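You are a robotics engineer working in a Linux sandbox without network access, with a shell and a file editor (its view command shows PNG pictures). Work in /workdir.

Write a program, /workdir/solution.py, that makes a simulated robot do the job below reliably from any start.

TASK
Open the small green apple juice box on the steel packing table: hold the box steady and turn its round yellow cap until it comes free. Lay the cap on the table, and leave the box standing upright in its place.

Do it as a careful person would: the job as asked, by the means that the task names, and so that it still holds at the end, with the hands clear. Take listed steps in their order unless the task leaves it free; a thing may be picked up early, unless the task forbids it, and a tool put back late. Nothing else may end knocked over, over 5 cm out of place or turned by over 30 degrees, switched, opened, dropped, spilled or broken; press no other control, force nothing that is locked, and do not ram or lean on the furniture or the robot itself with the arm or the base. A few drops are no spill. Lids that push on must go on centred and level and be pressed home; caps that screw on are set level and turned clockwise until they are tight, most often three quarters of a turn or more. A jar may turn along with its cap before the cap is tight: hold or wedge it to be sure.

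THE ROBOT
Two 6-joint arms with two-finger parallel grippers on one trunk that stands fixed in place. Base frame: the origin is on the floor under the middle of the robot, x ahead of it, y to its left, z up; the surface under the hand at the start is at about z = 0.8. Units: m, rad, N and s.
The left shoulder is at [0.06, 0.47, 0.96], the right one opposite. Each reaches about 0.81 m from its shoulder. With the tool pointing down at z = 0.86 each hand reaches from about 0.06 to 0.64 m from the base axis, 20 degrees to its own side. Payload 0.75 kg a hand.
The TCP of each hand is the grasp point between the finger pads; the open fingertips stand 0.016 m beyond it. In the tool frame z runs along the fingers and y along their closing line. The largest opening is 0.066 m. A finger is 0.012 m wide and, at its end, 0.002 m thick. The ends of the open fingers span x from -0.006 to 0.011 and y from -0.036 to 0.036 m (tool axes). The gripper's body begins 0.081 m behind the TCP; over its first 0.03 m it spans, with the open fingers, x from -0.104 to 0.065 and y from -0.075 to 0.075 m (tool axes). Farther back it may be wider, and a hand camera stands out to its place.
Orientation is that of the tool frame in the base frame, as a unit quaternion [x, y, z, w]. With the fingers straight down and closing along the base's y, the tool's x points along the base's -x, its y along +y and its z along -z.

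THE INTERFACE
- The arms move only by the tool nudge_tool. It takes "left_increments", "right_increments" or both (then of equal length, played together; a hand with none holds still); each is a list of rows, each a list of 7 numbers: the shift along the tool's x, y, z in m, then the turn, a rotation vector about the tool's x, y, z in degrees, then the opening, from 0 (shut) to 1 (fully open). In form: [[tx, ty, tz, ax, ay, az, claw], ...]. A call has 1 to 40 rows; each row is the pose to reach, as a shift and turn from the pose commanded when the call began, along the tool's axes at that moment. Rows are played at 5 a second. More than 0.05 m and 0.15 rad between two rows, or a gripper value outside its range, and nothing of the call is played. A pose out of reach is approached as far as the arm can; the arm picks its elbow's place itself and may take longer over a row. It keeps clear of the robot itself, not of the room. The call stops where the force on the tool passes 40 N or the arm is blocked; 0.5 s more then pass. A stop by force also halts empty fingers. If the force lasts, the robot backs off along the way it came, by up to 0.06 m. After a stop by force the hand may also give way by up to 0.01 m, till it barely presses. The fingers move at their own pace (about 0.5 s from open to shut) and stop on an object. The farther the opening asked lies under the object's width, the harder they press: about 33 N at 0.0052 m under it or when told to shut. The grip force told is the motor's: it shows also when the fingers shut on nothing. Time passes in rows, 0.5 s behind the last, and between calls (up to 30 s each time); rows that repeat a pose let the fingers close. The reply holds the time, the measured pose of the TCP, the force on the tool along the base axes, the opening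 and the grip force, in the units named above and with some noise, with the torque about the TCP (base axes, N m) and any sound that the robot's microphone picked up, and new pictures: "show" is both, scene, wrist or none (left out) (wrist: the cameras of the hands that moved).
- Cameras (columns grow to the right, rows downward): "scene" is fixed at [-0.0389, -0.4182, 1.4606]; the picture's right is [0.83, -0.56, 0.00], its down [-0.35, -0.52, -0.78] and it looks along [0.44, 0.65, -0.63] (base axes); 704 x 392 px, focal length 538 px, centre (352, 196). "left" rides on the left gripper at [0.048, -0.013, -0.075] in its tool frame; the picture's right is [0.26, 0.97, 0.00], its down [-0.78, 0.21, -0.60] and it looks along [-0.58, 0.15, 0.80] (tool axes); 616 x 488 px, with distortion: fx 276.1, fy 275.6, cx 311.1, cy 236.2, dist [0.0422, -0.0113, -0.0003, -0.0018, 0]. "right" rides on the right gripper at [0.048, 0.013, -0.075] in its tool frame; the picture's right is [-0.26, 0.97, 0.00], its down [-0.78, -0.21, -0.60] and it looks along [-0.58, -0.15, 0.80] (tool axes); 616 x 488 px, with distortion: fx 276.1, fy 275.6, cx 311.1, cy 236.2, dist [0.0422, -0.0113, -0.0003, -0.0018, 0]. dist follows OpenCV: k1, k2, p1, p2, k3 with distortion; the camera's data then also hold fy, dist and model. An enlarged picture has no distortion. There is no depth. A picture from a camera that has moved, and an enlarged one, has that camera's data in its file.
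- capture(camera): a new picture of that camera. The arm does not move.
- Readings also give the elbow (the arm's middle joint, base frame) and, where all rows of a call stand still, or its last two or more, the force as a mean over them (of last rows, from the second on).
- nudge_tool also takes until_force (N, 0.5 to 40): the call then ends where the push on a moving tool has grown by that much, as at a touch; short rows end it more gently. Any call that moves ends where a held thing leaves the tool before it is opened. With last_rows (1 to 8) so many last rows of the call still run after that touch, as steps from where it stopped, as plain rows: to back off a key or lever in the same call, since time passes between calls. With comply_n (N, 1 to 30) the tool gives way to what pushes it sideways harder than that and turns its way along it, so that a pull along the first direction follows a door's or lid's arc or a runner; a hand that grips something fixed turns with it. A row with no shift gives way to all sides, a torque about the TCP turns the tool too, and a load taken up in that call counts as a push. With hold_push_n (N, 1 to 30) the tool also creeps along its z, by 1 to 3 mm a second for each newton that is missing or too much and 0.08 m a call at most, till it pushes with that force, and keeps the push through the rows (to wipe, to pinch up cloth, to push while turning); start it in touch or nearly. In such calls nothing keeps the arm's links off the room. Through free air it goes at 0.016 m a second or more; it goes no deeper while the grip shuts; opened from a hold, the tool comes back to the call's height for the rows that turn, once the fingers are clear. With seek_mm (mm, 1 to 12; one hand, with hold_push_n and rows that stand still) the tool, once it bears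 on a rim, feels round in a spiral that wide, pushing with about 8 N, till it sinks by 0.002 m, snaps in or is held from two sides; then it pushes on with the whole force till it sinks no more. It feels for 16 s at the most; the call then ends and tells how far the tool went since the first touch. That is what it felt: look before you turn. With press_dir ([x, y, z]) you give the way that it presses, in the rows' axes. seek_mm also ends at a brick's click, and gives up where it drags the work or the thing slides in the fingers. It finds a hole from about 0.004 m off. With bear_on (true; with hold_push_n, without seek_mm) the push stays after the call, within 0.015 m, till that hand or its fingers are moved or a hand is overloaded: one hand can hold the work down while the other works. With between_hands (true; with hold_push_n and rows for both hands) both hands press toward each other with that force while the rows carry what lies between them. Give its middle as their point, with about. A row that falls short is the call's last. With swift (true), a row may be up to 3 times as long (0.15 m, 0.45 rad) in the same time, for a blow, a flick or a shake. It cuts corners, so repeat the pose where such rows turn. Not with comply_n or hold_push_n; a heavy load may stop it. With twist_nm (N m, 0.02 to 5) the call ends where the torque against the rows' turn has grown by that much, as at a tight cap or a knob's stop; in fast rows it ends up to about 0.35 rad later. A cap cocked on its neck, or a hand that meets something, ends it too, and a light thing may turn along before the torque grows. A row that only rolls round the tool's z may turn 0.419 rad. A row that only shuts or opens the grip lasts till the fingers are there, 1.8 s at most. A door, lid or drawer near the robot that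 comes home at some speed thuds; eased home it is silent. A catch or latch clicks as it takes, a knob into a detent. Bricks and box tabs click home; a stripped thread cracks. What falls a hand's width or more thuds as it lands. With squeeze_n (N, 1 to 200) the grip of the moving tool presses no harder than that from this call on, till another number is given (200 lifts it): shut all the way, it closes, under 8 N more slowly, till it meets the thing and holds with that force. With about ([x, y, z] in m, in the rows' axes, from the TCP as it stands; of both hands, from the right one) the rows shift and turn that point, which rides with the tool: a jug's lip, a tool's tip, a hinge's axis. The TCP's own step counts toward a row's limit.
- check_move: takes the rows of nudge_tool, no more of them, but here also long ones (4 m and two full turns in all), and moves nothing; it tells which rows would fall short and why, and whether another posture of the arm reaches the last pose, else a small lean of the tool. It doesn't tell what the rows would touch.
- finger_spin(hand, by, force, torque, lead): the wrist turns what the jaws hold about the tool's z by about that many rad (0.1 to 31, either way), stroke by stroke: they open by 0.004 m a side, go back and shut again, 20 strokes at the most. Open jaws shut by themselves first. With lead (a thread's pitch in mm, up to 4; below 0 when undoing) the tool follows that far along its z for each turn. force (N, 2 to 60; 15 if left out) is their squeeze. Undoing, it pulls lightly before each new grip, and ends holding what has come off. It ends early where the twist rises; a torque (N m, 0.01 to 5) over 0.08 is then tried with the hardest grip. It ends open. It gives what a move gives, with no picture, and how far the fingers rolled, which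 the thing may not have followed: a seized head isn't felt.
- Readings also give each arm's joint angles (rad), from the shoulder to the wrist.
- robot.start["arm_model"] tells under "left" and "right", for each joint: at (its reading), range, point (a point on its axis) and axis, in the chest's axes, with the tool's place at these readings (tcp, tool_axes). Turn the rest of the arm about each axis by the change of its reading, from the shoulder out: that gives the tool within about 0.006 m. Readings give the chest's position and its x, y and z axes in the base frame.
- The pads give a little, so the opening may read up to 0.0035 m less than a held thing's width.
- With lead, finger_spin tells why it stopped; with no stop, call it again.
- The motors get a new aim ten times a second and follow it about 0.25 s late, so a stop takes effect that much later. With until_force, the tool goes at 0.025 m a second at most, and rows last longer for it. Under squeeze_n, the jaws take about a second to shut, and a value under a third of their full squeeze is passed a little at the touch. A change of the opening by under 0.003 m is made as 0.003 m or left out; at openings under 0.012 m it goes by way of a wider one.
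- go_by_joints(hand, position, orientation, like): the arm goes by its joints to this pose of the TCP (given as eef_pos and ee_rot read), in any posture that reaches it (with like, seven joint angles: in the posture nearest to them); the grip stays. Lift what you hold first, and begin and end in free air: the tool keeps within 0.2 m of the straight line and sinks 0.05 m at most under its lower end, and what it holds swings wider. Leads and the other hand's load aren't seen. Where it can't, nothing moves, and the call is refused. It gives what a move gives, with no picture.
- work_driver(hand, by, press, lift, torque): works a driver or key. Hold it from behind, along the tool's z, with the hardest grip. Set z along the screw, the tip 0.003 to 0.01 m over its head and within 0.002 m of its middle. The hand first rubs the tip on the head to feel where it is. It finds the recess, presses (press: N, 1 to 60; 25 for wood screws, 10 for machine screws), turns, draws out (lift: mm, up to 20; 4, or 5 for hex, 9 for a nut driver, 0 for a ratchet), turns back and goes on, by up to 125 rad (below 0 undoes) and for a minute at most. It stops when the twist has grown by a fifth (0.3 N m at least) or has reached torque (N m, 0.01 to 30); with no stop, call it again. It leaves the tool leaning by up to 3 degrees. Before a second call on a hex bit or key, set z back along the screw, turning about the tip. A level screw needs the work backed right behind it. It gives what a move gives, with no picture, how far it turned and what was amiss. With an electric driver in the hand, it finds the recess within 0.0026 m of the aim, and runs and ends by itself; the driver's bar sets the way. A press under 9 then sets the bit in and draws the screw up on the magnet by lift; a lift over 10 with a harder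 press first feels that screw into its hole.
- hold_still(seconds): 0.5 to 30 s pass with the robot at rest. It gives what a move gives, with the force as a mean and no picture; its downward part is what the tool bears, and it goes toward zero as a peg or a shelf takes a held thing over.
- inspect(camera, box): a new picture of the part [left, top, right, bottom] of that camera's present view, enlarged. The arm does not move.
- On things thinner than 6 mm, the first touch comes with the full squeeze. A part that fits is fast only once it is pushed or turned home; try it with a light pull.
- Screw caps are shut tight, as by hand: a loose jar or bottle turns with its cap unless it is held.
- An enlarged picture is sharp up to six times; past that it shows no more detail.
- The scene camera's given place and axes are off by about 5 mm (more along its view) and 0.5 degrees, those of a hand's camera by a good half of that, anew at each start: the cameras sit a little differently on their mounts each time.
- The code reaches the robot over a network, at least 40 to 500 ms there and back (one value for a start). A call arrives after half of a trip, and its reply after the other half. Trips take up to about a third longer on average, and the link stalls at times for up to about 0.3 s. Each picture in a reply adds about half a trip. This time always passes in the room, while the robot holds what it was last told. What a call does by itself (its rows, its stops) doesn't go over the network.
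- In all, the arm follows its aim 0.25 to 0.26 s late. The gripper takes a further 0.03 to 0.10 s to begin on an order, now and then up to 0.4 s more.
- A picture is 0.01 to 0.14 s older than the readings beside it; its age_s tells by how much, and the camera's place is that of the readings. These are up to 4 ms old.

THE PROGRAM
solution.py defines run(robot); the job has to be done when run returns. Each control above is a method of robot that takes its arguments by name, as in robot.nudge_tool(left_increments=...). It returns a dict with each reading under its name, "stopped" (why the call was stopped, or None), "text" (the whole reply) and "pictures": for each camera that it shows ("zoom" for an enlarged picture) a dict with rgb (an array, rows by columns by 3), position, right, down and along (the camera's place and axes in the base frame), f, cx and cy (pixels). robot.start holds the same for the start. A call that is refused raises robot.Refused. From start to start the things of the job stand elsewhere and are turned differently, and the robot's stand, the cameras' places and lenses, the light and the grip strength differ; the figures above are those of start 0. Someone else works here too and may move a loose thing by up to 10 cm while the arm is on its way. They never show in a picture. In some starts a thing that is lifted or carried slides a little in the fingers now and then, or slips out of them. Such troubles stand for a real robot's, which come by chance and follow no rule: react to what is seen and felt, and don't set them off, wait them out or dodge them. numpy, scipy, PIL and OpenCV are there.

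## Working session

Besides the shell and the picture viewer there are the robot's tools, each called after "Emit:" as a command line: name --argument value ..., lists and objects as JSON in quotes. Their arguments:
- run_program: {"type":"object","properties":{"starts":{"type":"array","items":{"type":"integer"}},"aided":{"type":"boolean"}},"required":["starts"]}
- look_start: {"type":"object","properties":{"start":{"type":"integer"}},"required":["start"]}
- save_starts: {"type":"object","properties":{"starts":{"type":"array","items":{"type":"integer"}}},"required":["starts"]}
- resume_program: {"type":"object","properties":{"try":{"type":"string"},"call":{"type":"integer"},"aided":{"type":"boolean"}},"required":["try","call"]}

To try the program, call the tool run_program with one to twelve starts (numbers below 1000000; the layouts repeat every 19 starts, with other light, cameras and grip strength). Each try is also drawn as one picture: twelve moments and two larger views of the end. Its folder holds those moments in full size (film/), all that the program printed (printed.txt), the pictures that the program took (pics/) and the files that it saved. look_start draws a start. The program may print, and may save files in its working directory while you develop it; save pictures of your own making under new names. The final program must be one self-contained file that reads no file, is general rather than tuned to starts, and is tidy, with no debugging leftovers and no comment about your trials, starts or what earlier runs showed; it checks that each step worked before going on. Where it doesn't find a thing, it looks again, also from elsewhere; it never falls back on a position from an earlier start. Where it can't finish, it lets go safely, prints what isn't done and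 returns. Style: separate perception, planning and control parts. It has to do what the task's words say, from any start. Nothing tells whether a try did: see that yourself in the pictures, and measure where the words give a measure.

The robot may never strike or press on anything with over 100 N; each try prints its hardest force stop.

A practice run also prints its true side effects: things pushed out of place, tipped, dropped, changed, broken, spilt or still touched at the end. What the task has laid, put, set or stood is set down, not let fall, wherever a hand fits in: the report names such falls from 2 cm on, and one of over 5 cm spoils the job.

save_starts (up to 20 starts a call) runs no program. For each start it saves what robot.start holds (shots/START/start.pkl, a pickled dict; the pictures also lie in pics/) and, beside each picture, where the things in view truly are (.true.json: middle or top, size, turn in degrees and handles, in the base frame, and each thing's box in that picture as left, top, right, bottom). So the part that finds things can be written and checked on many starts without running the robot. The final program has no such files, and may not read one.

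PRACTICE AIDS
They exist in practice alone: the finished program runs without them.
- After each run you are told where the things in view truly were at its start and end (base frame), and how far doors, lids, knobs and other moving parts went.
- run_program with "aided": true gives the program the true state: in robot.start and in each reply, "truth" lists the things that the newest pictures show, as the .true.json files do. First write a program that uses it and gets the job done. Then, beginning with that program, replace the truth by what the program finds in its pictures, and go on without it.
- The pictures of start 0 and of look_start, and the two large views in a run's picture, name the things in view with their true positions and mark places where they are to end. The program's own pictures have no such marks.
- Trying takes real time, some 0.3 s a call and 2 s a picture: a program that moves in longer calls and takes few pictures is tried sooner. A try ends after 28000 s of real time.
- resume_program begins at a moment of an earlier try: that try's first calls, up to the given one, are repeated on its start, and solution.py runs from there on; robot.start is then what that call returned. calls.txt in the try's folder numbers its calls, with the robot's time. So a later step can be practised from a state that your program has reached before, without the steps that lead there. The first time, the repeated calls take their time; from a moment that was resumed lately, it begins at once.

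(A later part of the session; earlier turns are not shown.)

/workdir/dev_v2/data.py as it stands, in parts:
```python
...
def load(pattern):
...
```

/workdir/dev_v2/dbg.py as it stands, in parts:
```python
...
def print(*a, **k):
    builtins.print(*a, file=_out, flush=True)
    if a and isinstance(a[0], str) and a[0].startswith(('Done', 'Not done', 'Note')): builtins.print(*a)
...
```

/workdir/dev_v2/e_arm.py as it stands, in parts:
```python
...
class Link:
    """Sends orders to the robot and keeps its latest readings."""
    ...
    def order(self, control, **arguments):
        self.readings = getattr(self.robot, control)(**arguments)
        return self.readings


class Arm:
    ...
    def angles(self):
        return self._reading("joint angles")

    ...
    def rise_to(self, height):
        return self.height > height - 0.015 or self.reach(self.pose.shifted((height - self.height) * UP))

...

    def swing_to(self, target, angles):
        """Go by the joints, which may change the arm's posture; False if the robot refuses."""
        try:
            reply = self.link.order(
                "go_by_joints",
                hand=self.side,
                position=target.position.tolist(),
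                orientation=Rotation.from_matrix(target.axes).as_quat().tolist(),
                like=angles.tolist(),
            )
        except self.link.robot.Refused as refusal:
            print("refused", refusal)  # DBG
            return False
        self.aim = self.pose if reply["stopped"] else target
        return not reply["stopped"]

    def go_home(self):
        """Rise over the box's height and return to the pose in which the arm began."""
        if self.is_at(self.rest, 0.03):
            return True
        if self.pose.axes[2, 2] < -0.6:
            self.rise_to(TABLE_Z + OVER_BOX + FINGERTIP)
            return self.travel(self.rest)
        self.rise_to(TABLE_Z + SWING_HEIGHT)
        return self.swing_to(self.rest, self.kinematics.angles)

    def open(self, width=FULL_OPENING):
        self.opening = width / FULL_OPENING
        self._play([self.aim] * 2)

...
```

```bash
cd /workdir && cat dev/b_see.py; cat dev/dbg.py dev/build.py
```

```text
# ----------------------------------------------------------------------------------------------
# Perception
# ----------------------------------------------------------------------------------------------

GREEN, YELLOW, RED, PLAIN = (255, 0, 0), (0, 255, 0), (0, 0, 220), (0, 0, 0)
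EDGE_GREEN, LETTERED_YELLOW = (160, 0, 0), (0, 50, 0)
BOX_MIDDLE = np.array([0.0, 0.0, 0.08])


def ramp(value, zero, one):
    return np.clip((value - zero) / (one - zero), 0, 1)


def colour_classes(rgb):
    """How green, how yellow and how red each pixel is, from 0 to 1."""
    r, g, b = np.moveaxis(rgb.astype(np.float32) + 6, 2, 0)
    hue, strength = (g - b) / np.maximum(r - b, 1), (r - b) / r
    green = ramp((g - np.maximum(r, b)) / g, 0.08, 0.28)
    overexposed = ramp(np.minimum(r, g), 240, 258)
    yellow = ramp(strength * (1 + 0.7 * overexposed), 0.25, 0.5) * ramp(hue, 0.56, 0.68) * ramp(hue, 1.3, 1.1)
    red = ramp(strength, 0.2, 0.4) * ramp(hue, 0.4, 0.2)
    return np.dstack([green, yellow, red]).astype(np.float32)


def blurred(image, sigma):
    return cv2.GaussianBlur(image, (0, 0), sigma)


def ring(radius, z):
    angles = np.linspace(0, 2 * np.pi, 40, endpoint=False)
    return np.column_stack([radius * np.cos(angles), radius * np.sin(angles), np.full(40, z)])


def rectangle(half_x, half_y, z):
    return np.array([[half_x, half_y, z], [-half_x, half_y, z], [-half_x, -half_y, z], [half_x, -half_y, z]])


CAP_SOLID = np.vstack([ring(CAP_RADIUS, CAP_BOTTOM), ring(0.013, 0.1192), ring(0.0115, CAP_TOP)])


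@dataclass(frozen=True)
class Camera:
    """A picture with its camera's pose and lens, and the solids known to block its view."""

    rgb: np.ndarray
    pose: Pose
    focal: np.ndarray
    centre: np.ndarray
    distortion: np.ndarray
    blockers: tuple = ()

    @staticmethod
    def of(picture):
        axes = np.column_stack([picture["right"], picture["down"], picture["along"]])
        return Camera(
            picture["rgb"],
            Pose(np.array(picture["position"], float), turn(turn_of(axes))),
            np.array([picture["f"], picture.get("fy", picture["f"])]),
            np.array([picture["cx"], picture["cy"]]) - 0.5,
            np.array(picture.get("dist", np.zeros(5)), float),
        )

    @property
    def size(self):
        return np.array(self.rgb.shape[1::-1])

    def project(self, points):
        local = self.pose.local(points)
        x, y = np.moveaxis(local[..., :2] / np.maximum(local[..., 2:], 1e-3), -1, 0)
        k1, k2, p1, p2 = self.distortion[:4]
        r2 = np.minimum(x * x + y * y, 2.5)
        gain = 1 + k1 * r2 + k2 * r2 * r2
        u = x * gain + 2 * p1 * x * y + p2 * (r2 + 2 * x * x)
        v = y * gain + 2 * p2 * x * y + p1 * (r2 + 2 * y * y)
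        return np.stack([u, v], -1) * self.focal + self.centre

    def at_height(self, pixel, z):
        """Where a pixel's ray meets a level plane, or None."""
        ideal = ((np.asarray(pixel, float) - self.centre) / self.focal).reshape(1, 1, 2)
        ray = self.pose.axes @ np.r_[cv2.undistortPoints(ideal, np.eye(3), self.distortion).ravel(), 1.0]
        if ray[2] > -0.05 or self.pose.position[2] < z:
            return None
        return self.pose.position + ray * (z - self.pose.position[2]) / ray[2]

    def outline(self, solids):
        """A mask of the pixels that these convex solids cover."""
        mask = np.zeros(self.rgb.shape[:2], np.uint8)
        for solid in solids:
            cv2.fillPoly(mask, [cv2.convexHull(self.project(solid).clip(-1e4, 1e4).astype(np.int32))], 1)
        return mask

    def sample(self, image, points):
        """The image's values at a grid of points, and which of the points are in the picture."""
        pixels = self.project(points).clip(-1e4, 1e4).astype(np.float32)
        inside = np.all((pixels >= 0) & (pixels <= self.size - 1), axis=-1)
        return cv2.remap(image, pixels, None, cv2.INTER_LINEAR), inside


class BoxModel:
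    """The juice box as flat coloured patches; origin under its middle, x along its wide faces."""

    def __init__(self, capped=True, cap_lift=0.0):
        self.top = np.vstack([rectangle(0.0221, 0.0169, z) for z in (BOX_HEIGHT, BOX_HEIGHT - 0.001)])
        self.ears = [
            np.array([[x, -0.016, BOX_HEIGHT], [x, 0.016, BOX_HEIGHT], [x, 0, BOX_HEIGHT - 0.0155]])
            for x in (0.0235, -0.0235)
        ]
        self.collar = ring(0.0163, 0.1065)
        if capped:
            self.spout = CAP_SOLID + cap_lift * UP, YELLOW
        else:
            self.spout = np.vstack([ring(0.011, 0.1065), ring(0.011, 0.118)]), PLAIN
        heights = np.linspace(0.0024, BOX_HEIGHT, 9)
        self.body = np.vstack([self._wall(k, u, heights) for k in range(4) for u in (-1, -0.5, 0, 0.5)])
        self.faces = [(level(k * np.pi / 2), self._wall(k, 0, BOX_HEIGHT / 2), self._print(k)) for k in range(4)]

    @staticmethod
    def _wall(face, across, z):
        """Points on one of the four slightly bulging walls; across runs from -1 to 1."""
        across, z = np.broadcast_arrays(np.asarray(across, float), np.asarray(z, float))
        swell = np.abs(np.sin(np.pi * z / BOX_HEIGHT)) ** 0.7
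        half_x, half_y, pillow = 0.0207 + 0.0018 * swell, 0.0155, swell * (1 - across**2)
        if face % 2:
            points = np.stack([-across * half_x, half_y + 0.0021 * pillow, z], -1)
        else:
            points = np.stack([half_x + 0.0003 * pillow, across * half_y, z], -1)
        return points * ([1, 1, 1] if face < 2 else [-1, -1, 1])

    def _band(self, face, half, low, high):
        z, across = np.linspace(low, high, 9), np.linspace(-half, half, 5)[1:-1]
        edges = (-half, z), (across, high), (half, z[::-1]), (across[::-1], low)
        return np.vstack([self._wall(face, *edge) for edge in edges])

    def _print(self, face):
        ground = self._band(face, 1, 0.0024, BOX_HEIGHT), GREEN
        if face % 2 == 0:
            return [ground, (self._band(face, 0.985, 0.004, 0.0969), PLAIN)]
        apple = ring(1, 0)
        return [
            ground,
            (self._band(face, 0.99, 0.0473, 0.0782), YELLOW),
            (self._band(face, 0.88, 0.0585, 0.0692), LETTERED_YELLOW),
            (self._wall(face, 0.76 * apple[:, 0], 0.0237 + 0.0188 * apple[:, 1]), RED),
        ]

    def layers(self, eye):
        """(points, colour, washed out by glare at a grazing view) from back to front."""
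        lid = [(self.top, GREEN, False), (self.collar, PLAIN, False), (*self.spout, False)]
        height = eye[2] - BOX_HEIGHT
        layers = [] if height > 0 else lid[::-1]
        layers.append((self.body, EDGE_GREEN, height > 1.5 * np.hypot(*eye[:2])))
        layers += [(ear, GREEN, False) for ear in self.ears]
        for normal, middle, patches in self.faces:
            facing = normal @ unit(eye - middle)
            if facing > 0:
                layers += [(points, colour, facing < 0.3) for points, colour in patches]
        layers += [(ear, GREEN, False) for ear in self.ears if (eye[0] - ear[0, 0]) * ear[0, 0] > 0]
        return layers + lid if height > 0 else layers


CAPPED_BOX, OPEN_BOX = BoxModel(True), BoxModel(False)


class Window:
    """An undistorted cut-out of a picture round a box pose, in which drawings of the box are compared."""

    def __init__(self, camera, box, pixels, margin):
        eye = camera.pose.position
        corners = box.at(np.vstack([rectangle(*BOX_HALF, 0), rectangle(*BOX_HALF, CAP_TOP)]))
        along = unit(box.at(BOX_MIDDLE) - eye)
        right = unit(np.cross(along, box.axes[:, 2]))
        self.pose = Pose(eye, np.column_stack([right, np.cross(along, right), along]))
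        flat = self._flat(corners).clip(-1.5, 1.5)
        span = np.sqrt(np.prod(np.ptp(flat, axis=0)))
        low, high = flat.min(0) - margin * span, flat.max(0) + margin * span
        self.focal = pixels / np.sqrt(np.prod(high - low))
        self.size = 4 * np.ceil((high - low) * self.focal / 4).astype(int)
        self.low = low
        grid = np.dstack(np.meshgrid(*(np.arange(2 * n) + 0.5 for n in self.size))) / (2 * self.focal) + low
        self.rgb, inside = camera.sample(
            blurred(camera.rgb, 0.6), self.pose.at(np.dstack([grid, np.ones(grid.shape[:2])]))
        )
        self.colours = colour_classes(self.rgb)
        hidden = self._paint([(solid, (255, 0, 0)) for solid in camera.blockers], 2, 1)[..., 0]
        self.visible = inside * (1 - hidden)

    def _flat(self, points):
        local = self.pose.local(points)
        return local[:, :2] / np.maximum(local[:, 2:], 0.005)

    def _shrunk(self, image, scale):
        return cv2.resize(image, [int(n * scale) for n in self.size], interpolation=cv2.INTER_AREA)

    def _paint(self, solids, scale, fine=4):
        width, height = (self.size * scale * fine).astype(int)
        canvas = np.zeros((height, width, 3), np.uint8)
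        for points, colour in solids:
            pixels = (self._flat(points) - self.low) * self.focal * scale * fine - 0.5
            cv2.fillPoly(canvas, [cv2.convexHull(np.round(16 * pixels).astype(np.int32))], colour, shift=4)
        return self._shrunk(canvas, scale).astype(np.float32) / 255

    def seen(self, scale):
        return self._shrunk(self.colours, scale)

    def drawn(self, model, box, scale):
        layers = model.layers(box.local(self.pose.position))
        return self._paint([(box.at(points), colour) for points, colour, _ in layers], scale)

    def in_view(self, scale):
        return self._shrunk(self.visible, scale)

    def unglared(self, model, box, scale):
        layers = model.layers(box.local(self.pose.position))
        glare = self._paint([(box.at(points), (255 * int(washed), 0, 0)) for points, _, washed in layers], scale)
        return 1 - cv2.dilate(glare[..., 0], np.ones((3, 3)))

    def weights(self, model, box, scale):
        return (self.in_view(scale) * self.unglared(model, box, scale))[..., None]

    def pixel_size(self, box, scale):
        return self.pose.local(box.at(BOX_MIDDLE))[2] / (self.focal * scale)

    def yellow_share(self, solid):
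        """Which share of a solid's outline is yellow, as far as it is in view."""
        shown = self._paint([(solid, (255, 0, 0))], 1)[..., 0] * self.in_view(1)
        return (shown * self.seen(1)[..., 1]).sum() / (shown.sum() + 1e-6)


@dataclass(frozen=True)
class Sighting:
    """A fitted box pose; match is 1 where drawing and picture agree fully, 0 where not at all."""

    pose: Pose
    match: float
    window: Window

    @property
    def good(self):
        return self.match > 0.7

    @property
    def capped(self):
        return self.window.yellow_share(self.pose.at(CAP_SOLID)) > 0.4


def best_placement(camera, model, guesses, margin):
    """The guess, slid sideways in the picture, whose drawing covers the seen colours best."""
    window = Window(camera, guesses[0], 110 * (1 + margin), margin)
    in_view = window.in_view(0.5)
    seen = blurred(window.seen(0.5) * in_view[..., None], 1.2)
    scored = []
    for guess in guesses:
        drawn = window.drawn(model, guess, 0.5) * window.unglared(model, guess, 0.5)[..., None]
        drawn = blurred(drawn, 1.2)
        x, y, width, height = cv2.boundingRect((drawn.max(2) > 0.02).astype(np.uint8))
        if width == 0:
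            continue
        drawn = drawn[y : y + height, x : x + width]
        gain = 2.5 * cv2.matchTemplate(seen, drawn, cv2.TM_CCORR)
        gain -= cv2.matchTemplate(in_view, (drawn**2).sum(2), cv2.TM_CCORR)
        _, score, _, corner = cv2.minMaxLoc(gain)
        shift = window.pose.axes[:, :2] @ np.subtract(corner, (x, y)) * window.pixel_size(guess, 0.5)
        scored.append((score, guess.shifted(shift)))
    return max(scored, key=lambda item: item[0])[1] if scored else guesses[0]


def fit_box(camera, model, box, expected, spread):
    """Refine a box pose, coarse to fine; spread tells how far it may stray from the expected one."""
    for margin, scale in ((0.3, 0.25), (0.2, 0.5), (0.15, 1.0)):
        window = Window(camera, box, 160, margin)
        seen, weights = window.seen(scale), window.weights(model, box, scale)
        steps = 0.7 * window.pixel_size(box, scale) * np.array([1, 1, 1, 25, 25, 40])

        def misfit(pose):
            return blurred((window.drawn(model, pose, scale) - seen) * weights, 1.0).ravel()

        for _ in range(8):
            error = misfit(box)
            slopes = np.column_stack(
                [misfit(box.moved(d, BOX_MIDDLE)) - misfit(box.moved(-d, BOX_MIDDLE)) for d in np.diag(steps)]
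            ) / (2 * steps)
            trusted = slopes / (1 + (error[:, None] / 0.5) ** 2)
            stray = expected.twist_to(box)
            stray[:3] = box.at(BOX_MIDDLE) - expected.at(BOX_MIDDLE)
            normal = trusted.T @ slopes + np.diag(spread**-2.0 + 0.003 / steps**2)
            change = -np.linalg.solve(normal, trusted.T @ error + stray / spread**2)
            change /= max(1.0, np.abs(change / steps).max() / 8)
            box = box.moved(change, BOX_MIDDLE)
            if np.abs(change / steps).max() < 0.1:
                break
    whole = blurred(window.drawn(model, box, 1) * window.unglared(model, box, 1)[..., None], 1.5)
    drawn, seen = blurred(window.drawn(model, box, 1) * weights, 1.5), blurred(seen * weights, 1.5)
    seen *= cv2.dilate((whole.max(2) > 0.02).astype(np.uint8), np.ones((9, 9)))[..., None]
    match = (drawn * seen).sum() / np.sqrt((drawn**2).sum() * (seen**2).sum() + 1e-6)
    shown = drawn.sum() / (whole.sum() + 1e-6)
    return Sighting(box, float(match * min(1.0, shown / 0.5)), window)


def within_work_area(point):
    return 0.1 < point[0] < 0.72 and abs(point[1]) < 0.7


def box_candidates(camera):
    """Places on the table under green patches that have yellow close by, the likeliest first."""
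    colours = colour_classes(blurred(camera.rgb, 0.7))
    painted = ((colours[..., 0] > 0.5) | (colours[..., 1] > 0.7)).astype(np.uint8)
    count, labels, _, middles = cv2.connectedComponentsWithStats(cv2.dilate(painted, np.ones((7, 7))))
    green, yellow = (np.bincount(labels.ravel(), colours[..., k].ravel(), count) for k in (0, 1))
    places = []
    for k in 1 + np.argsort(-(green * yellow)[1:]):
        point = camera.at_height(middles[k], TABLE_Z + BOX_MIDDLE[2])
        if green[k] > 12 and point is not None and within_work_area(point):
            places.append(point - BOX_MIDDLE)
    return places[:3]


@dataclass(frozen=True)
class LooseCap:
    """A cap lying on the table; size and misfit compare the seen outline with the drawn one."""

    place: np.ndarray
    size: float
    misfit: float

    @property
    def good(self):
        return 0.82 < self.size < 1.18 and self.misfit < 0.035


def fit_cap(camera, outline):
    """Compare an outline's widths in all directions with a cap's; None if it isn't over the table."""
    directions = ring(1, 0)[:, :2]
    extents = outline @ directions.T
    middle = camera.at_height(2 * extents.max(0) @ directions / len(directions), TABLE_Z + CAP_TOP - CAP_MIDDLE)
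    if middle is None or not within_work_area(middle):
        return None
    drawn = camera.project(middle + CAP_SOLID - CAP_MIDDLE * UP) @ directions.T
    ratios = (np.ptp(extents, axis=0) + 1) / np.ptp(drawn, axis=0)
    return LooseCap(np.r_[middle[:2], TABLE_Z], ratios.mean(), ratios.std() / ratios.mean())


def loose_caps(camera, purity):
    """A cap fitted to each patch of at least so pure a yellow that is roughly of a cap's size."""
    yellow = colour_classes(blurred(camera.rgb, 0.7))[..., 1] > purity
    mask = cv2.morphologyEx(yellow.astype(np.uint8), cv2.MORPH_OPEN, np.ones((3, 3)))
    outlines = cv2.findContours(mask, cv2.RETR_EXTERNAL, cv2.CHAIN_APPROX_SIMPLE)[0]
    caps = [fit_cap(camera, outline[:, 0]) for outline in outlines if cv2.contourArea(outline) > 30]
    return [cap for cap in caps if cap is not None and 0.6 < cap.size < 1.4]


def clutter(camera, place, radius=0.045):
    """How unlike bare steel the table looks round a place: about 0 where it is bare, 1 and more where not."""
    line = np.arange(-radius, radius, 0.0015)
    offsets = np.dstack([*np.meshgrid(line, line), np.zeros((len(line), len(line)))])
    patch, inside = camera.sample(blurred(camera.rgb.astype(np.float32), 0.8), place + offsets)
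    hidden, _ = camera.sample(cv2.dilate(camera.outline(camera.blockers), np.ones((15, 15))), place + offsets)
    near = np.linalg.norm(offsets, axis=2) < radius
    shown = near & (cv2.erode((inside & (hidden == 0)).astype(np.uint8), np.ones((9, 9))) > 0)
    if shown.sum() < 0.2 * near.sum():
        return 1.0
    light = np.log(patch + 25)
    edges = np.abs(blurred(light, 0.8) - blurred(light, 1.8)).max(2)
    return np.percentile(edges[shown], 98) / 0.05 + 0.7 * (1 - shown.sum() / near.sum())


def fingertip_outline(opening):
    """Points along the outline of both fingertips as a hand camera sees it, with their directions."""
    points, directions = [], []
    for side in (1, -1):
        heel = np.array([-0.0018, side * opening / 2, FINGERTIP])
        toe = np.array([0.008, side * opening / 2, FINGERTIP])
        back = toe + [0, side * 0.0016, 0]
        edges = (heel + [-0.0043, 0, -0.025], heel), (heel, toe), (back, back + [0.004, side * 0.009, -0.02])
        for first, last in edges:
            points.append(first + np.linspace(0.08, 0.92, 12)[:, None] * (last - first))
            directions.append(np.tile(side * (last - first), (12, 1)))
    return np.vstack(points), np.vstack(directions)


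def finger_solids(opening):
    """Generous hulls of the two fingers, in tool axes."""
    sections = (FINGERTIP + 0.001, -0.003, 0.009, 0.003), (-0.04, -0.013, 0.021, 0.028)
    return [
        np.array([[x, side * (opening / 2 + y), z] for z, *xs, thick in sections for x in xs for y in (-0.001, thick)])
        for side in (1, -1)
    ]


def mount_error(camera, opening):
    """How far a hand camera (posed in tool axes) sits from its stated place, going by the fingertips."""
    points, directions = fingertip_outline(opening)
    tangents = camera.project(points + 0.01 * directions) - camera.project(points)
    outward = (tangents / np.linalg.norm(tangents, axis=1, keepdims=True))[:, ::-1] * [1, -1]
    light = np.log(blurred(camera.rgb.astype(np.float32).mean(2), 0.8) + 15)
    error = np.zeros(3)
    for span, count, width in ((0.01, 21, 2.5), (0.0015, 11, 1.2), (0.0004, 9, 1.2)):
        line = np.linspace(-span, span, count)
        trials = error + np.stack(np.meshgrid(line, line, line), -1).reshape(-1, 3)
        pixels = camera.project(points - trials[:, None])
        outer, inner = (
            map_coordinates(light, (pixels + way * width * outward).T[::-1], order=1, mode="nearest") for way in (1, -1)
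        )
        contrast = np.tanh((outer - inner) / 0.6).mean(0)
        error = trials[contrast.argmax()]
    return error if contrast.max() > 0.4 else np.zeros(3)


import pickle, time as _time
np.set_printoptions(precision=1, suppress=True, linewidth=220)
LOG = []
import builtins
_out = open('debug.txt', 'w')
def print(*a, **k):
    builtins.print(*a, file=_out, flush=True)
    if a and isinstance(a[0], str) and a[0].startswith(('Done', 'Not done', 'Note')): builtins.print(*a)
SHOTS = []
class Spy:
    def __init__(s, robot):
        s.r = robot; s.start = robot.start; s.Refused = robot.Refused; LOG.append(('start', {}, robot.start)); s.show_truth(robot.start)
    def show_truth(s, rep):
        t = [x for x in rep.get('truth', []) if x['name'] in ('juice box', 'lid') and x['centre'][0] < 0.8]
        line = ' '.join('%s %s yaw %s tilt %s' % (x['name'], x['centre'], x.get('yaw'), x.get('tilt')) for x in t)
        if t and line != getattr(s, 'line', None): print('      TRUTH', line); s.line = line
    def __getattr__(s, name):
        def call(**kw):
            rep = getattr(s.r, name)(**kw); LOG.append((name, kw, rep))
            if 'left_eef_pos' in rep:
                h = kw.get('hand') or ('left' if 'left_increments' in kw else 'right')
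                opts = {k: v for k, v in kw.items() if not k.endswith('increments') and k not in ('hand', 'position', 'orientation', 'like')}
                rows = kw.get(h + '_increments', [])
                extra = [l for l in rep['text'].split('\n') if 'joints allow' not in l and not l.startswith(('stops so far', 'time', 'left_', 'right_', 'chest', 'truth'))]
                print('   #%d t%.1f %s %s n%d %s p%s F%s M%s w%.1f g%.0f q6 %.2f %s' % (len(LOG) - 1, rep['time'], name[:5], h[0], len(rows), opts or '', np.array(rep[h + '_eef_pos']) * 1e3, np.array(rep[h + '_wrist_force']), rep[h + '_moment'], rep[h + '_gripper_width'] * 1e3, rep[h + '_grip_force'], rep[h + '_joint angles'][6], ' | '.join(extra)[:400]))
            s.show_truth(rep)
            return rep
        return call
def snap(tag, im):
    im = cv2.resize(im, None, fx=260 / im.shape[0], fy=260 / im.shape[0], interpolation=cv2.INTER_AREA)[:, :400].copy()
    cv2.putText(im, '%d %s' % (len(LOG) - 1, tag), (2, 12), cv2.FONT_HERSHEY_SIMPLEX, 0.42, (255, 0, 255), 1); SHOTS.append(im)
def report(tag, s, model, expected=None):
    d = '' if expected is None else 'moved %s deg %s' % ((s.pose.at(BOX_MIDDLE) - expected.at(BOX_MIDDLE)) * 1e3, np.degrees(expected.twist_to(s.pose)[3:]))
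    print('%s #%d: mid %s yaw %.1f lean %s match %.2f %s' % (tag, len(LOG) - 1, s.pose.at(BOX_MIDDLE) * 1e3, np.degrees(bearing(s.pose.axes[:, 0])), np.degrees(s.pose.axes[:2, 2]), s.match, d))
    w = s.window; im = w.rgb.copy(); r = w.drawn(model, s.pose, 2)
    im[w.visible < .5] //= 2
    im[cv2.morphologyEx(r, cv2.MORPH_GRADIENT, np.ones((2, 2))).max(2) > 0.4] = (255, 0, 255)
    snap('%s %.2f' % (tag, s.match), im)
def finish():
    pickle.dump(LOG, open('log.pkl', 'wb'))
    rows = [[]]
    for im in SHOTS:
        if sum(i.shape[1] for i in rows[-1]) + im.shape[1] > 1500: rows.append([])
        rows[-1].append(im[:260])
    if SHOTS:
        m = np.zeros((260 * len(rows), 1500, 3), np.uint8)
        for k, r in enumerate(rows):
            x = np.hstack(r); m[260 * k:260 * k + x.shape[0], :x.shape[1]] = x
        cv2.imwrite('sheet.png', m[..., ::-1])
_run = run
def run(robot):
    try: _run(Spy(robot))
    finally: finish()
import sys,re
job=sys.argv[1] if len(sys.argv)>1 else 'f_job'
final=len(sys.argv)>2
parts=[open(f'/workdir/dev/{p}.py').read().strip('\n') for p in('a_head','b_see','c_eyes','d_plan','e_arm',job)]
text='\n\n\n'.join(parts)+'\n'
if final: text=''.join(l for l in text.splitlines(True) if '# DBG' not in l)
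else: text+='\n\n'+open('/workdir/dev/dbg.py').read()
compile(text,'solution.py','exec')
open('/workdir/solution.py','w').write(text)
print(len(text.splitlines()),'lines')
```

```bash
cd /workdir && head -20 runs/019_start3080/debug.txt; tail -12 runs/019_start3080/calls.txt; ls runs/019_start3080; grep -n "match 0\.[0-4]" -B6 -A12 runs/019_start3099/debug.txt | head -80
```

```text
mount left [ 0.4 -0.3 -2.4]
mount right [-1.9 -0.5  2.8]
search scene capped True #2: mid [448.7  87.1 880. ] yaw -11.2 lean [ 0.  -0.1] match 0.93 
Plan(holder='right', turner='left', heading=np.float64(1.375042706493474), shift=array([-0.,  0., -0.]))
   #3 t4.9 go_by r n0  p[419.5 -63.7 969.5] F[12.5 11.  -5.7] M[-0.18, 0.02, -0.41] w66.0 g0 q6 1.00 
search scene capped True #5: mid [448.7  86.7 880. ] yaw -9.8 lean [-0.  -0.1] match 0.86 
   #6 t7.0 nudge r n3  p[419.5 -65.5 930.1] F[3.  3.4 5.2] M[-0.38, -0.06, -0.2] w66.0 g0 q6 0.78 
track right #7: mid [442.6  92.4 868.4] yaw -9.6 lean [0.7 4. ] match 0.89 moved [ -6.1   5.3 -11.6] deg [-4.   0.8  1.6]
   #8 t8.9 nudge r n4  p[426.1  -2.3 888.1] F[-12.2 -11.3   5.2] M[0.32, 0.06, 0.19] w66.0 g0 q6 0.73 
track right #9: mid [443.5  90.8 872.8] yaw -9.8 lean [0.9 3.6] match 0.89 moved [ 0.9 -1.6  4.4] deg [ 0.3  0.1 -0.2]
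   #10 t10.4 nudge r n2  p[433.2  37.6 874.4] F[-11.5 -11.8   5.9] M[-0.39, -0.07, -0.17] w66.0 g0 q6 0.69 
track right #11: mid [443.8  90.  874.8] yaw -11.3 lean [0.8 3.2] match 0.88 moved [ 0.3 -0.9  2. ] deg [ 0.4 -0.2 -1.6]
   #12 t12.3 nudge r n4  p[441.9  82.4 864.1] F[-11.7 -13.5   7. ] M[0.24, -0.09, 0.28] w66.0 g0 q6 0.62 
box in hand [-1.9 -0.4  7. ]
   #13 t13.1 nudge r n1  p[442.2  82.9 864.7] F[-5.6 -5.1  3.8] M[-0.4, -0.08, -0.15] w66.0 g0 q6 0.62 
   #14 t15.0 nudge r n3 {'squeeze_n': 20} p[442.2  82.9 864.8] F[-5.9 -3.7  0.6] M[0.05, 0.05, -0.12] w46.6 g20 q6 0.62 
   #15 t15.8 nudge r n1  p[443.7  85.5 864.4] F[-12.  -12.1  12.2] M[-0.38, 0.07, -0.06] w46.6 g20 q6 0.60 
   #17 t17.3 nudge l n2  p[ 294.4  197.4 1107.8] F[ 3.9 -3.6  4. ] M[0.23, 0.22, -0.03] w46.1 g0 q6 0.86 
   #18 t19.4 nudge l n7  p[ 394.1  142.6 1027.8] F[-15.7  13.6  -6.3] M[0.32, 0.34, 0.02] w46.1 g0 q6 0.00 
track left #19: mid [459.4  72.5 891.5] yaw -10.9 lean [-0.5  1.5] match 0.99 moved [ 10.7 -14.6  11.5] deg [-1.5 -0.5  0.4]
70 82.8 s nudge_tool
71 84.0 s nudge_tool
72 86.0 s nudge_tool
73 88.1 s nudge_tool
74 89.5 s nudge_tool
75 90.4 s nudge_tool
76 92.5 s nudge_tool
77 93.9 s nudge_tool
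78 95.2 s nudge_tool
79 97.0 s nudge_tool
80 98.2 s nudge_tool
81 102.0 s go_by_joints
calls.txt
debug.txt
film
film.png
log.pkl
pics
printed.txt
sheet.png
solution.py
1-mount left [ 3.9  0.6 -3.3]
2-mount right [-1.2 -0.4  0.6]
3-search scene capped True #2: mid [455.1  82.3 880. ] yaw 171.4 lean [-0.  -0.1] match 0.94 
4-Plan(holder='right', turner='left', heading=np.float64(1.4212672387420966), shift=array([-0.,  0., -0.]))
5-   #3 t4.7 go_by r n0  p[432.8 -69.9 982.6] F[5.7 5.6 3.4] M[-0.12, -0.05, -0.41] w65.9 g0 q6 1.06 
6:search scene capped False #5: mid [417.3  18.5 880. ] yaw 85.4 lean [0. 0.] match 0.28 
7-   #6 t7.0 nudge r n3  p[431.7 -71.2 929.4] F[3.1 3.4 5.4] M[-0.35, -0.06, -0.23] w65.9 g0 q6 0.84 
8-track right #7: mid [442.5  90.6 867.3] yaw 172.9 lean [0.6 3.3] match 0.90 moved [-12.7   8.2 -12.7] deg [-3.3  0.6  1.5]
9-   #8 t8.8 nudge r n4  p[430.3  -1.9 884.1] F[-11.1 -10.7   4.8] M[0.23, 0.0, 0.36] w65.9 g0 q6 0.77 
10-track right #9: mid [444.6  90.9 871.8] yaw 170.7 lean [1.1 4. ] match 0.91 moved [2.1 0.3 4.5] deg [-0.7  0.4 -2.2]
11-   #10 t10.3 nudge r n2  p[435.1  37.2 872.6] F[-10.8 -12.    6.6] M[0.22, 0.01, 0.32] w65.9 g0 q6 0.70 
12-track right #11: mid [445.3  89.7 873.9] yaw 168.1 lean [1.  3.6] match 0.90 moved [ 0.7 -1.1  2.1] deg [ 0.4 -0.2 -2.6]
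13-   #12 t12.1 nudge r n4  p[443.6  82.6 863.8] F[-11.1 -15.2   5.7] M[0.25, -0.09, 0.31] w65.9 g0 q6 0.63 
14-box in hand [-1.2 -0.1  6.6]
15-   #13 t13.1 nudge r n1  p[443.9  82.8 863.6] F[1.2 2.2 0. ] M[-0.31, 0.0, -0.15] w65.9 g0 q6 0.63 
16-   #14 t15.1 nudge r n3 {'squeeze_n': 20} p[443.8  82.8 863.7] F[-0.1  0.8  0.4] M[-0.04, 0.02, -0.14] w46.2 g19 q6 0.63 
17-   #15 t15.9 nudge r n1  p[443.9  83.4 863.3] F[-12.4 -12.9  12. ] M[-0.44, 0.1, -0.08] w46.4 g20 q6 0.60 
18-   #17 t17.4 nudge l n2  p[ 343.3  239.7 1093.2] F[ 1.8 -2.5  3.3] M[0.03, 0.19, -0.03] w46.0 g0 q6 0.68 
```

```bash
cd /workdir && python3 -c "
import pickle
L=pickle.load(open('runs/019_start3080/log.pkl','rb'))
s=L[0][2]
for k in ('right_eef_pos','right_ee_rot','right_joint angles','left_eef_pos'): print(k,s[k])
print(L[-1][1]); print(L[-1][2]['text'])
print(L[-2][2]['text'])
"; grep -l refused runs/*/debug.txt
```

```text
right_eef_pos [0.2875, -0.0381, 1.0528]
right_ee_rot [-0.001, 1.0, -0.006, -0.004]
right_joint angles [1.086, 0.503, 0.0, 0.873, 0.0, 1.78, 1.084]
left_eef_pos [0.2942, 0.1972, 1.1082]
{'hand': 'right', 'position': [0.2875, -0.0381, 1.0528], 'orientation': [-0.0009999735010533287, 0.9999735010533284, -0.005999841006319971, -0.003999894004213315], 'like': [1.08612, 0.50213, 0.0, 0.87336, 0.00052, 1.78093, 1.08367]}
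time: 102.0
left_eef_pos: [0.2938, 0.198, 1.1131]
left_ee_rot: [-0.003, 1.0, -0.004, 0.002]
left_wrist_force: [3.3, -3.2, -1.3]
left_moment: [-0.14, -0.09, -0.03]
left_gripper_width: 0.066
left_grip_force: 0.1
left_joint angles: [0.859, 0.007, 0.0, 1.386, 0.003, 1.742, 0.866]
left_elbow: [0.1, 0.423, 1.2601]
right_eef_pos: [0.2891, -0.0394, 1.0458]
right_ee_rot: [0.0, 1.0, -0.013, -0.004]
right_wrist_force: [-11.0, -23.1, -11.8]
right_moment: [0.31, -0.29, 0.01]
right_gripper_width: 0.066
right_grip_force: 0.1
right_joint angles: [1.084, 0.51, 0.0, 0.885, -0.003, 1.777, 1.082]
right_elbow: [0.1529, -0.2951, 1.193]
chest position: [-0.0001, 0.0, 0.9599]
chest axes: [[1.0, 0.0, 0.0], [0.0, 1.0, 0.0], [0.0, 0.0, 1.0]]
time: 98.2
left_eef_pos: [0.294, 0.1979, 1.1124]
left_ee_rot: [-0.004, 1.0, -0.004, 0.001]
left_wrist_force: [3.3, -3.1, -2.0]
left_moment: [-0.17, -0.15, -0.02]
left_gripper_width: 0.066
left_grip_force: 0.0
left_joint angles: [0.859, 0.009, 0.0, 1.386, 0.003, 1.74, 0.866]
left_elbow: [0.1008, 0.4229, 1.2591]
right_eef_pos: [0.4211, -0.0644, 0.9886]
right_ee_rot: [-0.514, 0.629, 0.37, 0.451]
right_wrist_force: [-1.8, -1.7, -8.3]
right_moment: [0.27, 0.12, 0.27]
right_gripper_width: 0.066
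right_grip_force: 0.0
right_joint angles: [0.597, 0.309, 0.0, 1.887, -1.367, -0.744, 0.997]
right_elbow: [0.182, -0.3871, 1.228]
right joints allow a turn about the tool's z of: [1.92, -4.014]
chest position: [-0.0001, 0.0, 0.9599]
chest axes: [[1.0, 0.0, 0.0], [0.0, 1.0, 0.0], [0.0, 0.0, 1.0]]
runs/010_start14/debug.txt
runs/019_start3080/debug.txt
```

View /workdir/runs/019_start3080/film.png

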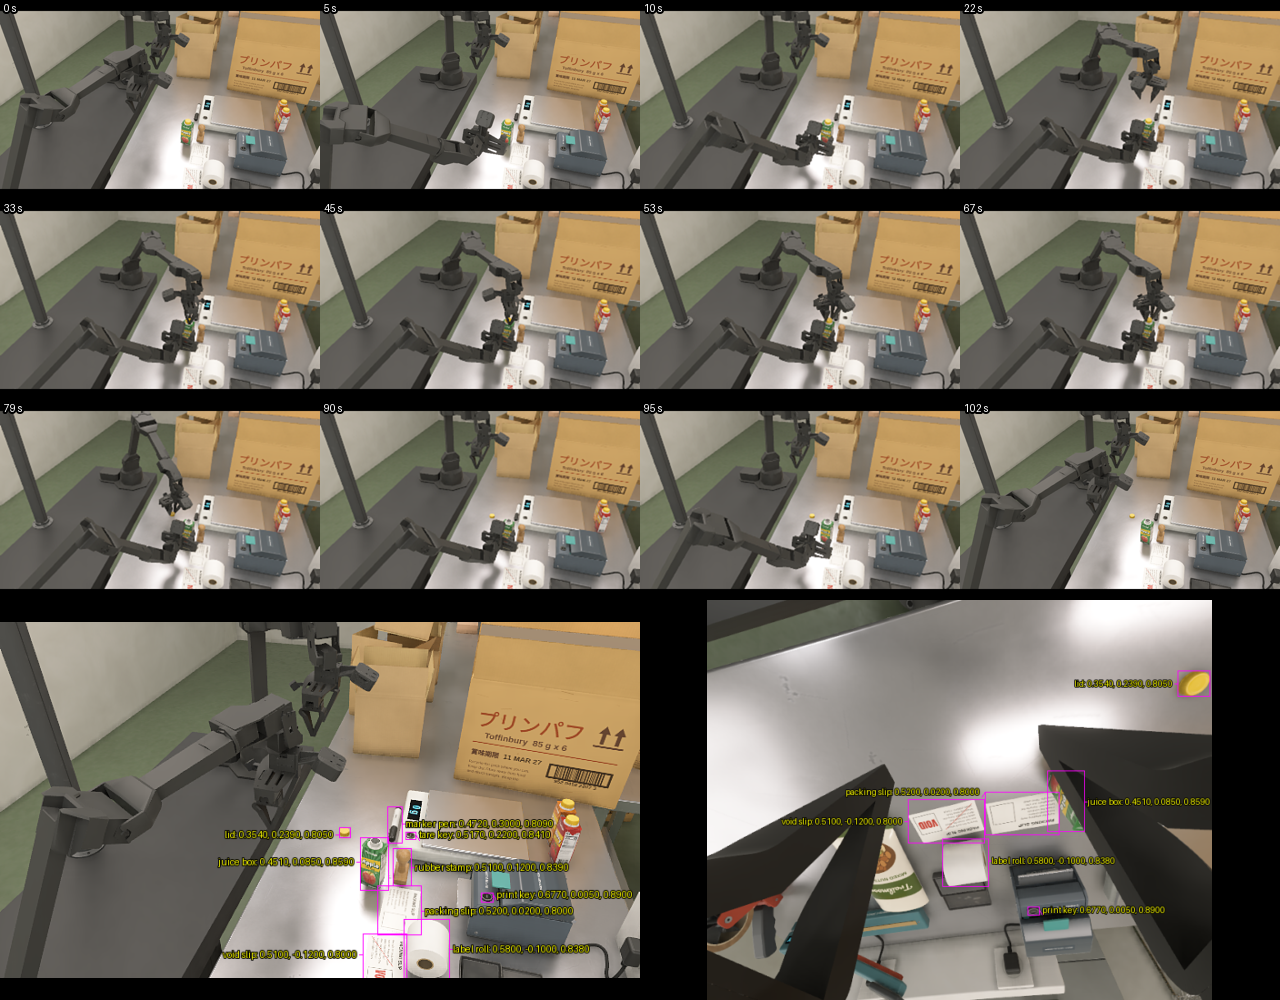

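```bash
cd /workdir && grep -n refused -B3 -A3 runs/010_start14/debug.txt | cut -c1-220; python3 - <<'EOF'
import re
p='/workdir/dev/e_arm.py'
s=open(p).read()
old=s[s.index('    def swing_to(self, target, angles):'):s.index('    def go_home(self):')]
new='''    def swing_to(self, target, angles):
        """Go by the joints, which may change the arm's posture; where the robot finds no way, ask from higher up."""
        goal = {
            "position": target.position.tolist(),
            "orientation": Rotation.from_matrix(target.axes).as_quat().tolist(),
            "like": angles.tolist(),
        }
        for _ in range(3):
            try:
                stopped = self.link.order("go_by_joints", hand=self.side, **goal)["stopped"]
            except self.link.robot.Refused:
                print("refused")  # DBG
                self.rise_to(self.height + 0.025)
            else:
                self.aim = self.pose if stopped else target
                return not stopped
        return False

'''
s=s.replace(old,new)
open(p,'w').write(s)
EOF
python3 dev/build.py
```

```text
3-mount right [-1.9  2.5  2.7] 0.7114951
4-search scene #2: mid [378.1 -91.  880. ] yaw -4.9 lean [-0.1 -0. ] match 0.95 
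5-Plan(holder='left', turner='right', heading=np.float64(-1.655846350862988))
6:refused it found no way there; nothing moved
7-Plan(holder='left', turner='right', heading=np.float64(-0.08505002406809137))
8-   #3 t5.3 go_by l n0  p[225.  -76.3 927. ] F[ 2.3 13.9  3. ] M[-0.16, 0.05, -0.39] w66.0 g0 q6 -1.18 
9-   #4 t6.1 nudge l n1  p[223.1 -77.3 933.3] F[ 1.7 19.2  3. ] M[-0.14, 0.05, -0.35] w66.0 g0 q6 -1.19 
1346 lines
```

```bash
cd /workdir && cat dev/inject.py dev/build_inj.py
```

```text
# ---- fault injection (dev only) ----
LAYOUTS = @LAYOUTS@
FAULTS = @FAULTS@
def _which(robot):
    t = [x for x in robot.start.get('truth', []) if x['name'] == 'juice box' and x['centre'][0] < 0.8]
    if not t: return None
    return min(LAYOUTS, key=lambda k: np.hypot(LAYOUTS[k][0] - t[0]['centre'][0], LAYOUTS[k][1] - t[0]['centre'][1]))
def _drop(arm):
    arm.open(0.034); arm.grip(35); print('Note: INJECTED drop at', arm.pose.position * 1e3, arm.width)
def _inject(fault):
    once = [True]
    if fault.startswith('drop_carry'):
        frac = float(fault.split(':')[1]); old = Job.lay_cap
        def lay(self, arm, places):
            if once[0]:
                once[0] = False
                p = arm.pose; arm.reach(p.shifted(np.r_[(places[0] - p.position)[:2] * frac, 0]), 0.004); _drop(arm)
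            return old(self, arm, places)
        Job.lay_cap = lay
    if fault.startswith('place'):
        _, x, y = fault.split(':'); old = Job.lay_cap
        def lay(self, arm, places):
            if once[0]:
                once[0] = False
                place = self.box.position + [float(x), float(y), 0]
                h = arm.kinematics.outward(place)
                arm.travel(cap_pose(upright(place), h, OVER_BOX), 0.005); _drop(arm)
            return old(self, arm, places)
        Job.lay_cap = lay
    if fault.startswith('drop_pull'):
        k = int(fault.split(':')[1]); oldp = Job.pull_cap; oldr = Arm.reach; n = [None]
        def pull(self):
            if once[0]: n[0] = k; once[0] = False
            return oldp(self)
        def reach(self, *a, **kw):
            r = oldr(self, *a, **kw)
            if n[0] is not None:
                n[0] -= 1
                if n[0] == 0: n[0] = None; _drop(self)
            return r
        Job.pull_cap = pull; Arm.reach = reach
    if fault.startswith('moved'):
        _, dx, dy, cnt = fault.split(':'); olds = Eyes.search; left = [int(cnt)]
        def search(self, name, *a):
            s = olds(self, name, *a)
            if s is not None and left[0] > 0:
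                left[0] -= 1; print('Note: INJECTED offset'); s = replace(s, pose=s.pose.shifted(np.array([float(dx), float(dy), 0])))
            return s
        Eyes.search = search
    if fault == 'early':
        globals()['THREAD_TURN'] = np.radians(100)
    if fault == 'shift':
        oldf = shift_into_reach
        globals()['shift_into_reach'] = lambda box, kin, spare: -0.025 * level(kin.outward(box.position))
    if fault == 'second':
        oldh = hold_plans
        globals()['hold_plans'] = lambda *a: oldh(*a)[1:]
    if fault == 'fail_once':
        oldg = Job.grip_cap
        Job.grip_cap = lambda self, *a: self.spare_reach > 0 and oldg(self, *a)
    if fault == 'blind':
        oldv = Eyes.view
        def view(self, name):
            v = oldv(self, name)
            return replace(v, rgb=v.rgb * 0 + 90) if name == 'scene' else v
        Eyes.view = view
_run2 = run
def run(robot):
    for f in FAULTS.get(_which(robot), '').split('+'):
        if f: print('Note: fault', f); _inject(f)
    _run2(robot)
_inject0 = _inject
def _inject(fault):
    if fault.startswith('squeeze'): Job.BOX_SQUEEZE = float(fault.split(':')[1])
    else: _inject0(fault)
import sys,subprocess,pickle,json,glob
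subprocess.run(['python3','/workdir/dev/build.py'])
L={}
for k in range(19):
    st=pickle.load(open(f'/workdir/shots/{k}/start.pkl','rb')) if False else None
    t=[x for f in glob.glob(f'/workdir/shots/{k}/**/*scene*.true.json',recursive=True) for x in (lambda j: j if isinstance(j,list) else j['things'])(json.load(open(f))) if x['name']=='juice box' and x['centre'][0]<.8]
    L[k]=t[0]['centre'][:2]+[t[0].get('yaw')]
F={int(a.split('=')[0])%19:a.split('=')[1] for a in sys.argv[1:]}
print({k:L[k] for k in (F or L)})
s=open('/workdir/solution.py').read()+open('/workdir/dev/inject.py').read().replace('@LAYOUTS@',repr(L)).replace('@FAULTS@',repr(F))
compile(s,'s','exec'); open('/workdir/solution.py','w').write(s)
```

```bash
cd /workdir && cat >> dev/inject.py <<'EOF'
_inject1 = _inject
def _inject(fault):
    if fault.startswith('refuse'):
        n = int(fault.split(':')[1]); old = Link.order; count = [0]
        def order(self, control, **kw):
            if control == 'go_by_joints':
                count[0] += 1
                if count[0] <= n: raise self.robot.Refused('injected')
                count[0] = 0
            return old(self, control, **kw)
        Link.order = order
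    else: _inject1(fault)
EOF
python3 dev/build_inj.py 2=refuse:2 14=refuse:2 5=refuse:3
```

```text
1346 lines
{2: [0.453, 0.08, -12.0], 14: [0.37, -0.074, -5.0], 5: [0.398, 0.092, -99.0]}
```

Emit:
run_program --starts '[2,14,5]' --aided true

```text
start 2: the program ran to its end; ended at 118 s after 100 calls; force stops 3, the hardest at 40 N; side effects: none; picture: runs/020_start2/film.png
truly, at the start (base frame, m): juice box middle [0.453, 0.08, 0.859], turned -12.0 degrees; lid middle [0.453, 0.08, 0.916], turned -12.0 degrees; tare key middle [0.517, 0.22, 0.841], slid to -0.0 (shut 0.0, open 0.002); marker pen middle [0.472, 0.3, 0.809], turned -90.0 degrees; rubber stamp middle [0.51, 0.12, 0.839], turned -90.0 degrees; void slip middle [0.51, -0.12, 0.8], its own corners [[0.468, -0.06, 0.8], [0.477, -0.185, 0.8], [0.552, -0.18, 0.8], [0.543, -0.055, 0.8]], 100% lying open; packing slip middle [0.52, 0.02, 0.8], turned -90.0 degrees; label roll middle [0.58, -0.1, 0.838], turned -90.0 degrees; parcel scale middle [0.638, 0.3, 0.826], turned -90.0 degrees; long parcel carton right flap middle [0.397, 0.661, 1.049], turned to 0.0 degrees (shut 90.0, open -10.0); print key middle [0.677, 0.005, 0.89], slid to -0.0 (shut 0.0, open 0.002)
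truly, at the end (base frame, m): juice box middle [0.456, 0.082, 0.859], turned -12.0 degrees; lid middle [0.357, 0.231, 0.805], turned -14.0 degrees; tare key middle [0.517, 0.22, 0.841], slid to -0.0 (shut 0.0, open 0.002); marker pen middle [0.472, 0.3, 0.809], turned -90.0 degrees; rubber stamp middle [0.51, 0.12, 0.839], turned -90.0 degrees; void slip middle [0.51, -0.12, 0.8], its own corners [[0.468, -0.06, 0.8], [0.477, -0.185, 0.8], [0.552, -0.18, 0.8], [0.543, -0.055, 0.8]], 100% lying open; packing slip middle [0.52, 0.02, 0.8], turned -90.0 degrees; label roll middle [0.58, -0.1, 0.838], turned -90.0 degrees; parcel scale middle [0.638, 0.3, 0.826], turned -90.0 degrees; long parcel carton right flap middle [0.397, 0.661, 1.049], turned to 0.0 degrees (shut 90.0, open -10.0); print key middle [0.677, 0.005, 0.89], slid to -0.0 (shut 0.0, open 0.002)
truly, parts that move: tare key slides from 0 (shut) to 2 (open) mm: -0 at the start, -0 to -0 on the way, -0 at the end; long parcel carton right flap turns from 90 (shut) to -10 (open) degrees: 0 at the start, 0 to 0 on the way, 0 at the end; print key slides from 0 (shut) to 2 (open) mm: -0 at the start, -0 to -0 on the way, -0 at the end; printer lid turns from 0 (shut) to 100 (open) degrees: -0 at the start, -0 to -0 on the way, -0 at the end
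Note: fault refuse:2
Done: the box stands open in its place and its cap lies on the table.

start 14: the program ran to its end; ended at 99 s after 87 calls; force stops 0; side effects: none; picture: runs/020_start14/film.png
truly, at the start (base frame, m): juice box middle [0.37, -0.074, 0.859], turned -5.0 degrees; lid middle [0.37, -0.074, 0.916], turned -5.0 degrees; rubber stamp middle [0.51, 0.07, 0.839], turned -90.0 degrees; tare key middle [0.517, 0.17, 0.841], slid to -0.0 (shut 0.0, open 0.002); packing slip middle [0.52, -0.03, 0.8], turned -90.0 degrees; marker pen middle [0.472, 0.25, 0.809], turned -90.0 degrees; void slip middle [0.51, -0.17, 0.8], its own corners [[0.468, -0.11, 0.8], [0.477, -0.235, 0.8], [0.552, -0.23, 0.8], [0.543, -0.105, 0.8]], 100% lying open; label roll middle [0.58, -0.15, 0.838], turned -90.0 degrees; print key middle [0.677, -0.045, 0.89], slid to -0.0 (shut 0.0, open 0.002); nut bag middle [0.6, -0.33, 0.815]
truly, at the end (base frame, m): juice box middle [0.373, -0.078, 0.859], turned -6.0 degrees; rubber stamp middle [0.51, 0.07, 0.839], turned -90.0 degrees; lid middle [0.346, -0.226, 0.805], turned -113.0 degrees; tare key middle [0.517, 0.17, 0.841], slid to -0.0 (shut 0.0, open 0.002); packing slip middle [0.52, -0.03, 0.8], turned -90.0 degrees; marker pen middle [0.472, 0.25, 0.809], turned -90.0 degrees; void slip middle [0.51, -0.17, 0.8], its own corners [[0.468, -0.11, 0.8], [0.477, -0.235, 0.8], [0.552, -0.23, 0.8], [0.543, -0.105, 0.8]], 100% lying open; label roll middle [0.58, -0.15, 0.838], turned -90.0 degrees; print key middle [0.677, -0.045, 0.89], slid to -0.0 (shut 0.0, open 0.002)
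truly, parts that move: tare key slides from 0 (shut) to 2 (open) mm: -0 at the start, -0 to -0 on the way, -0 at the end; print key slides from 0 (shut) to 2 (open) mm: -0 at the start, -0 to -0 on the way, -0 at the end; printer lid turns from 0 (shut) to 100 (open) degrees: -0 at the start, -0 to -0 on the way, -0 at the end; tape gun roller turns from 0 (shut) to 360 (open) degrees: 0 at the start, 0 to 0 on the way, 0 at the end
Note: fault refuse:2
Done: the box stands open in its place and its cap lies on the table.

start 5: the program ran to its end; ended at 141 s after 98 calls; force stops 0; side effects: none; picture: runs/020_start5/film.png
truly, at the start (base frame, m): juice box middle [0.398, 0.092, 0.859], turned -99.0 degrees; lid middle [0.398, 0.092, 0.916], turned -99.0 degrees; void slip middle [0.51, -0.12, 0.8], its own corners [[0.468, -0.06, 0.8], [0.477, -0.185, 0.8], [0.552, -0.18, 0.8], [0.543, -0.055, 0.8]], 100% lying open; label roll middle [0.58, -0.1, 0.838], turned -90.0 degrees; packing slip middle [0.52, 0.02, 0.8], turned -90.0 degrees; rubber stamp middle [0.51, 0.12, 0.839], turned -90.0 degrees; tare key middle [0.517, 0.22, 0.841], slid to -0.0 (shut 0.0, open 0.002); marker pen middle [0.472, 0.3, 0.809], turned -90.0 degrees; print key middle [0.677, 0.005, 0.89], slid to -0.0 (shut 0.0, open 0.002); nut bag middle [0.6, -0.28, 0.815]; ink pad middle [0.715, -0.135, 0.808], turned -90.0 degrees; label printer middle [0.727, 0.04, 0.844], turned -90.0 degrees
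truly, at the end (base frame, m): juice box middle [0.397, 0.089, 0.859], turned -98.0 degrees; lid middle [0.388, -0.132, 0.805], turned 105.0 degrees; void slip middle [0.51, -0.12, 0.8], its own corners [[0.468, -0.06, 0.8], [0.477, -0.185, 0.8], [0.552, -0.18, 0.8], [0.543, -0.055, 0.8]], 100% lying open; label roll middle [0.58, -0.1, 0.838], turned -90.0 degrees; packing slip middle [0.52, 0.02, 0.8], turned -90.0 degrees; rubber stamp middle [0.51, 0.12, 0.839], turned -90.0 degrees; tare key middle [0.517, 0.22, 0.841], slid to -0.0 (shut 0.0, open 0.002); marker pen middle [0.472, 0.3, 0.809], turned -90.0 degrees; print key middle [0.677, 0.005, 0.89], slid to -0.0 (shut 0.0, open 0.002); nut bag middle [0.6, -0.28, 0.815]; ink pad middle [0.715, -0.135, 0.808], turned -90.0 degrees; label printer middle [0.727, 0.04, 0.844], turned -90.0 degrees
truly, parts that move: tare key slides from 0 (shut) to 2 (open) mm: -0 at the start, -0 to -0 on the way, -0 at the end; print key slides from 0 (shut) to 2 (open) mm: -0 at the start, -0 to -0 on the way, -0 at the end; printer lid turns from 0 (shut) to 100 (open) degrees: -0 at the start, -0 to -0 on the way, -0 at the end
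Note: fault refuse:3
Not done: leaving the box upright in its place (a hand cannot get back).
```

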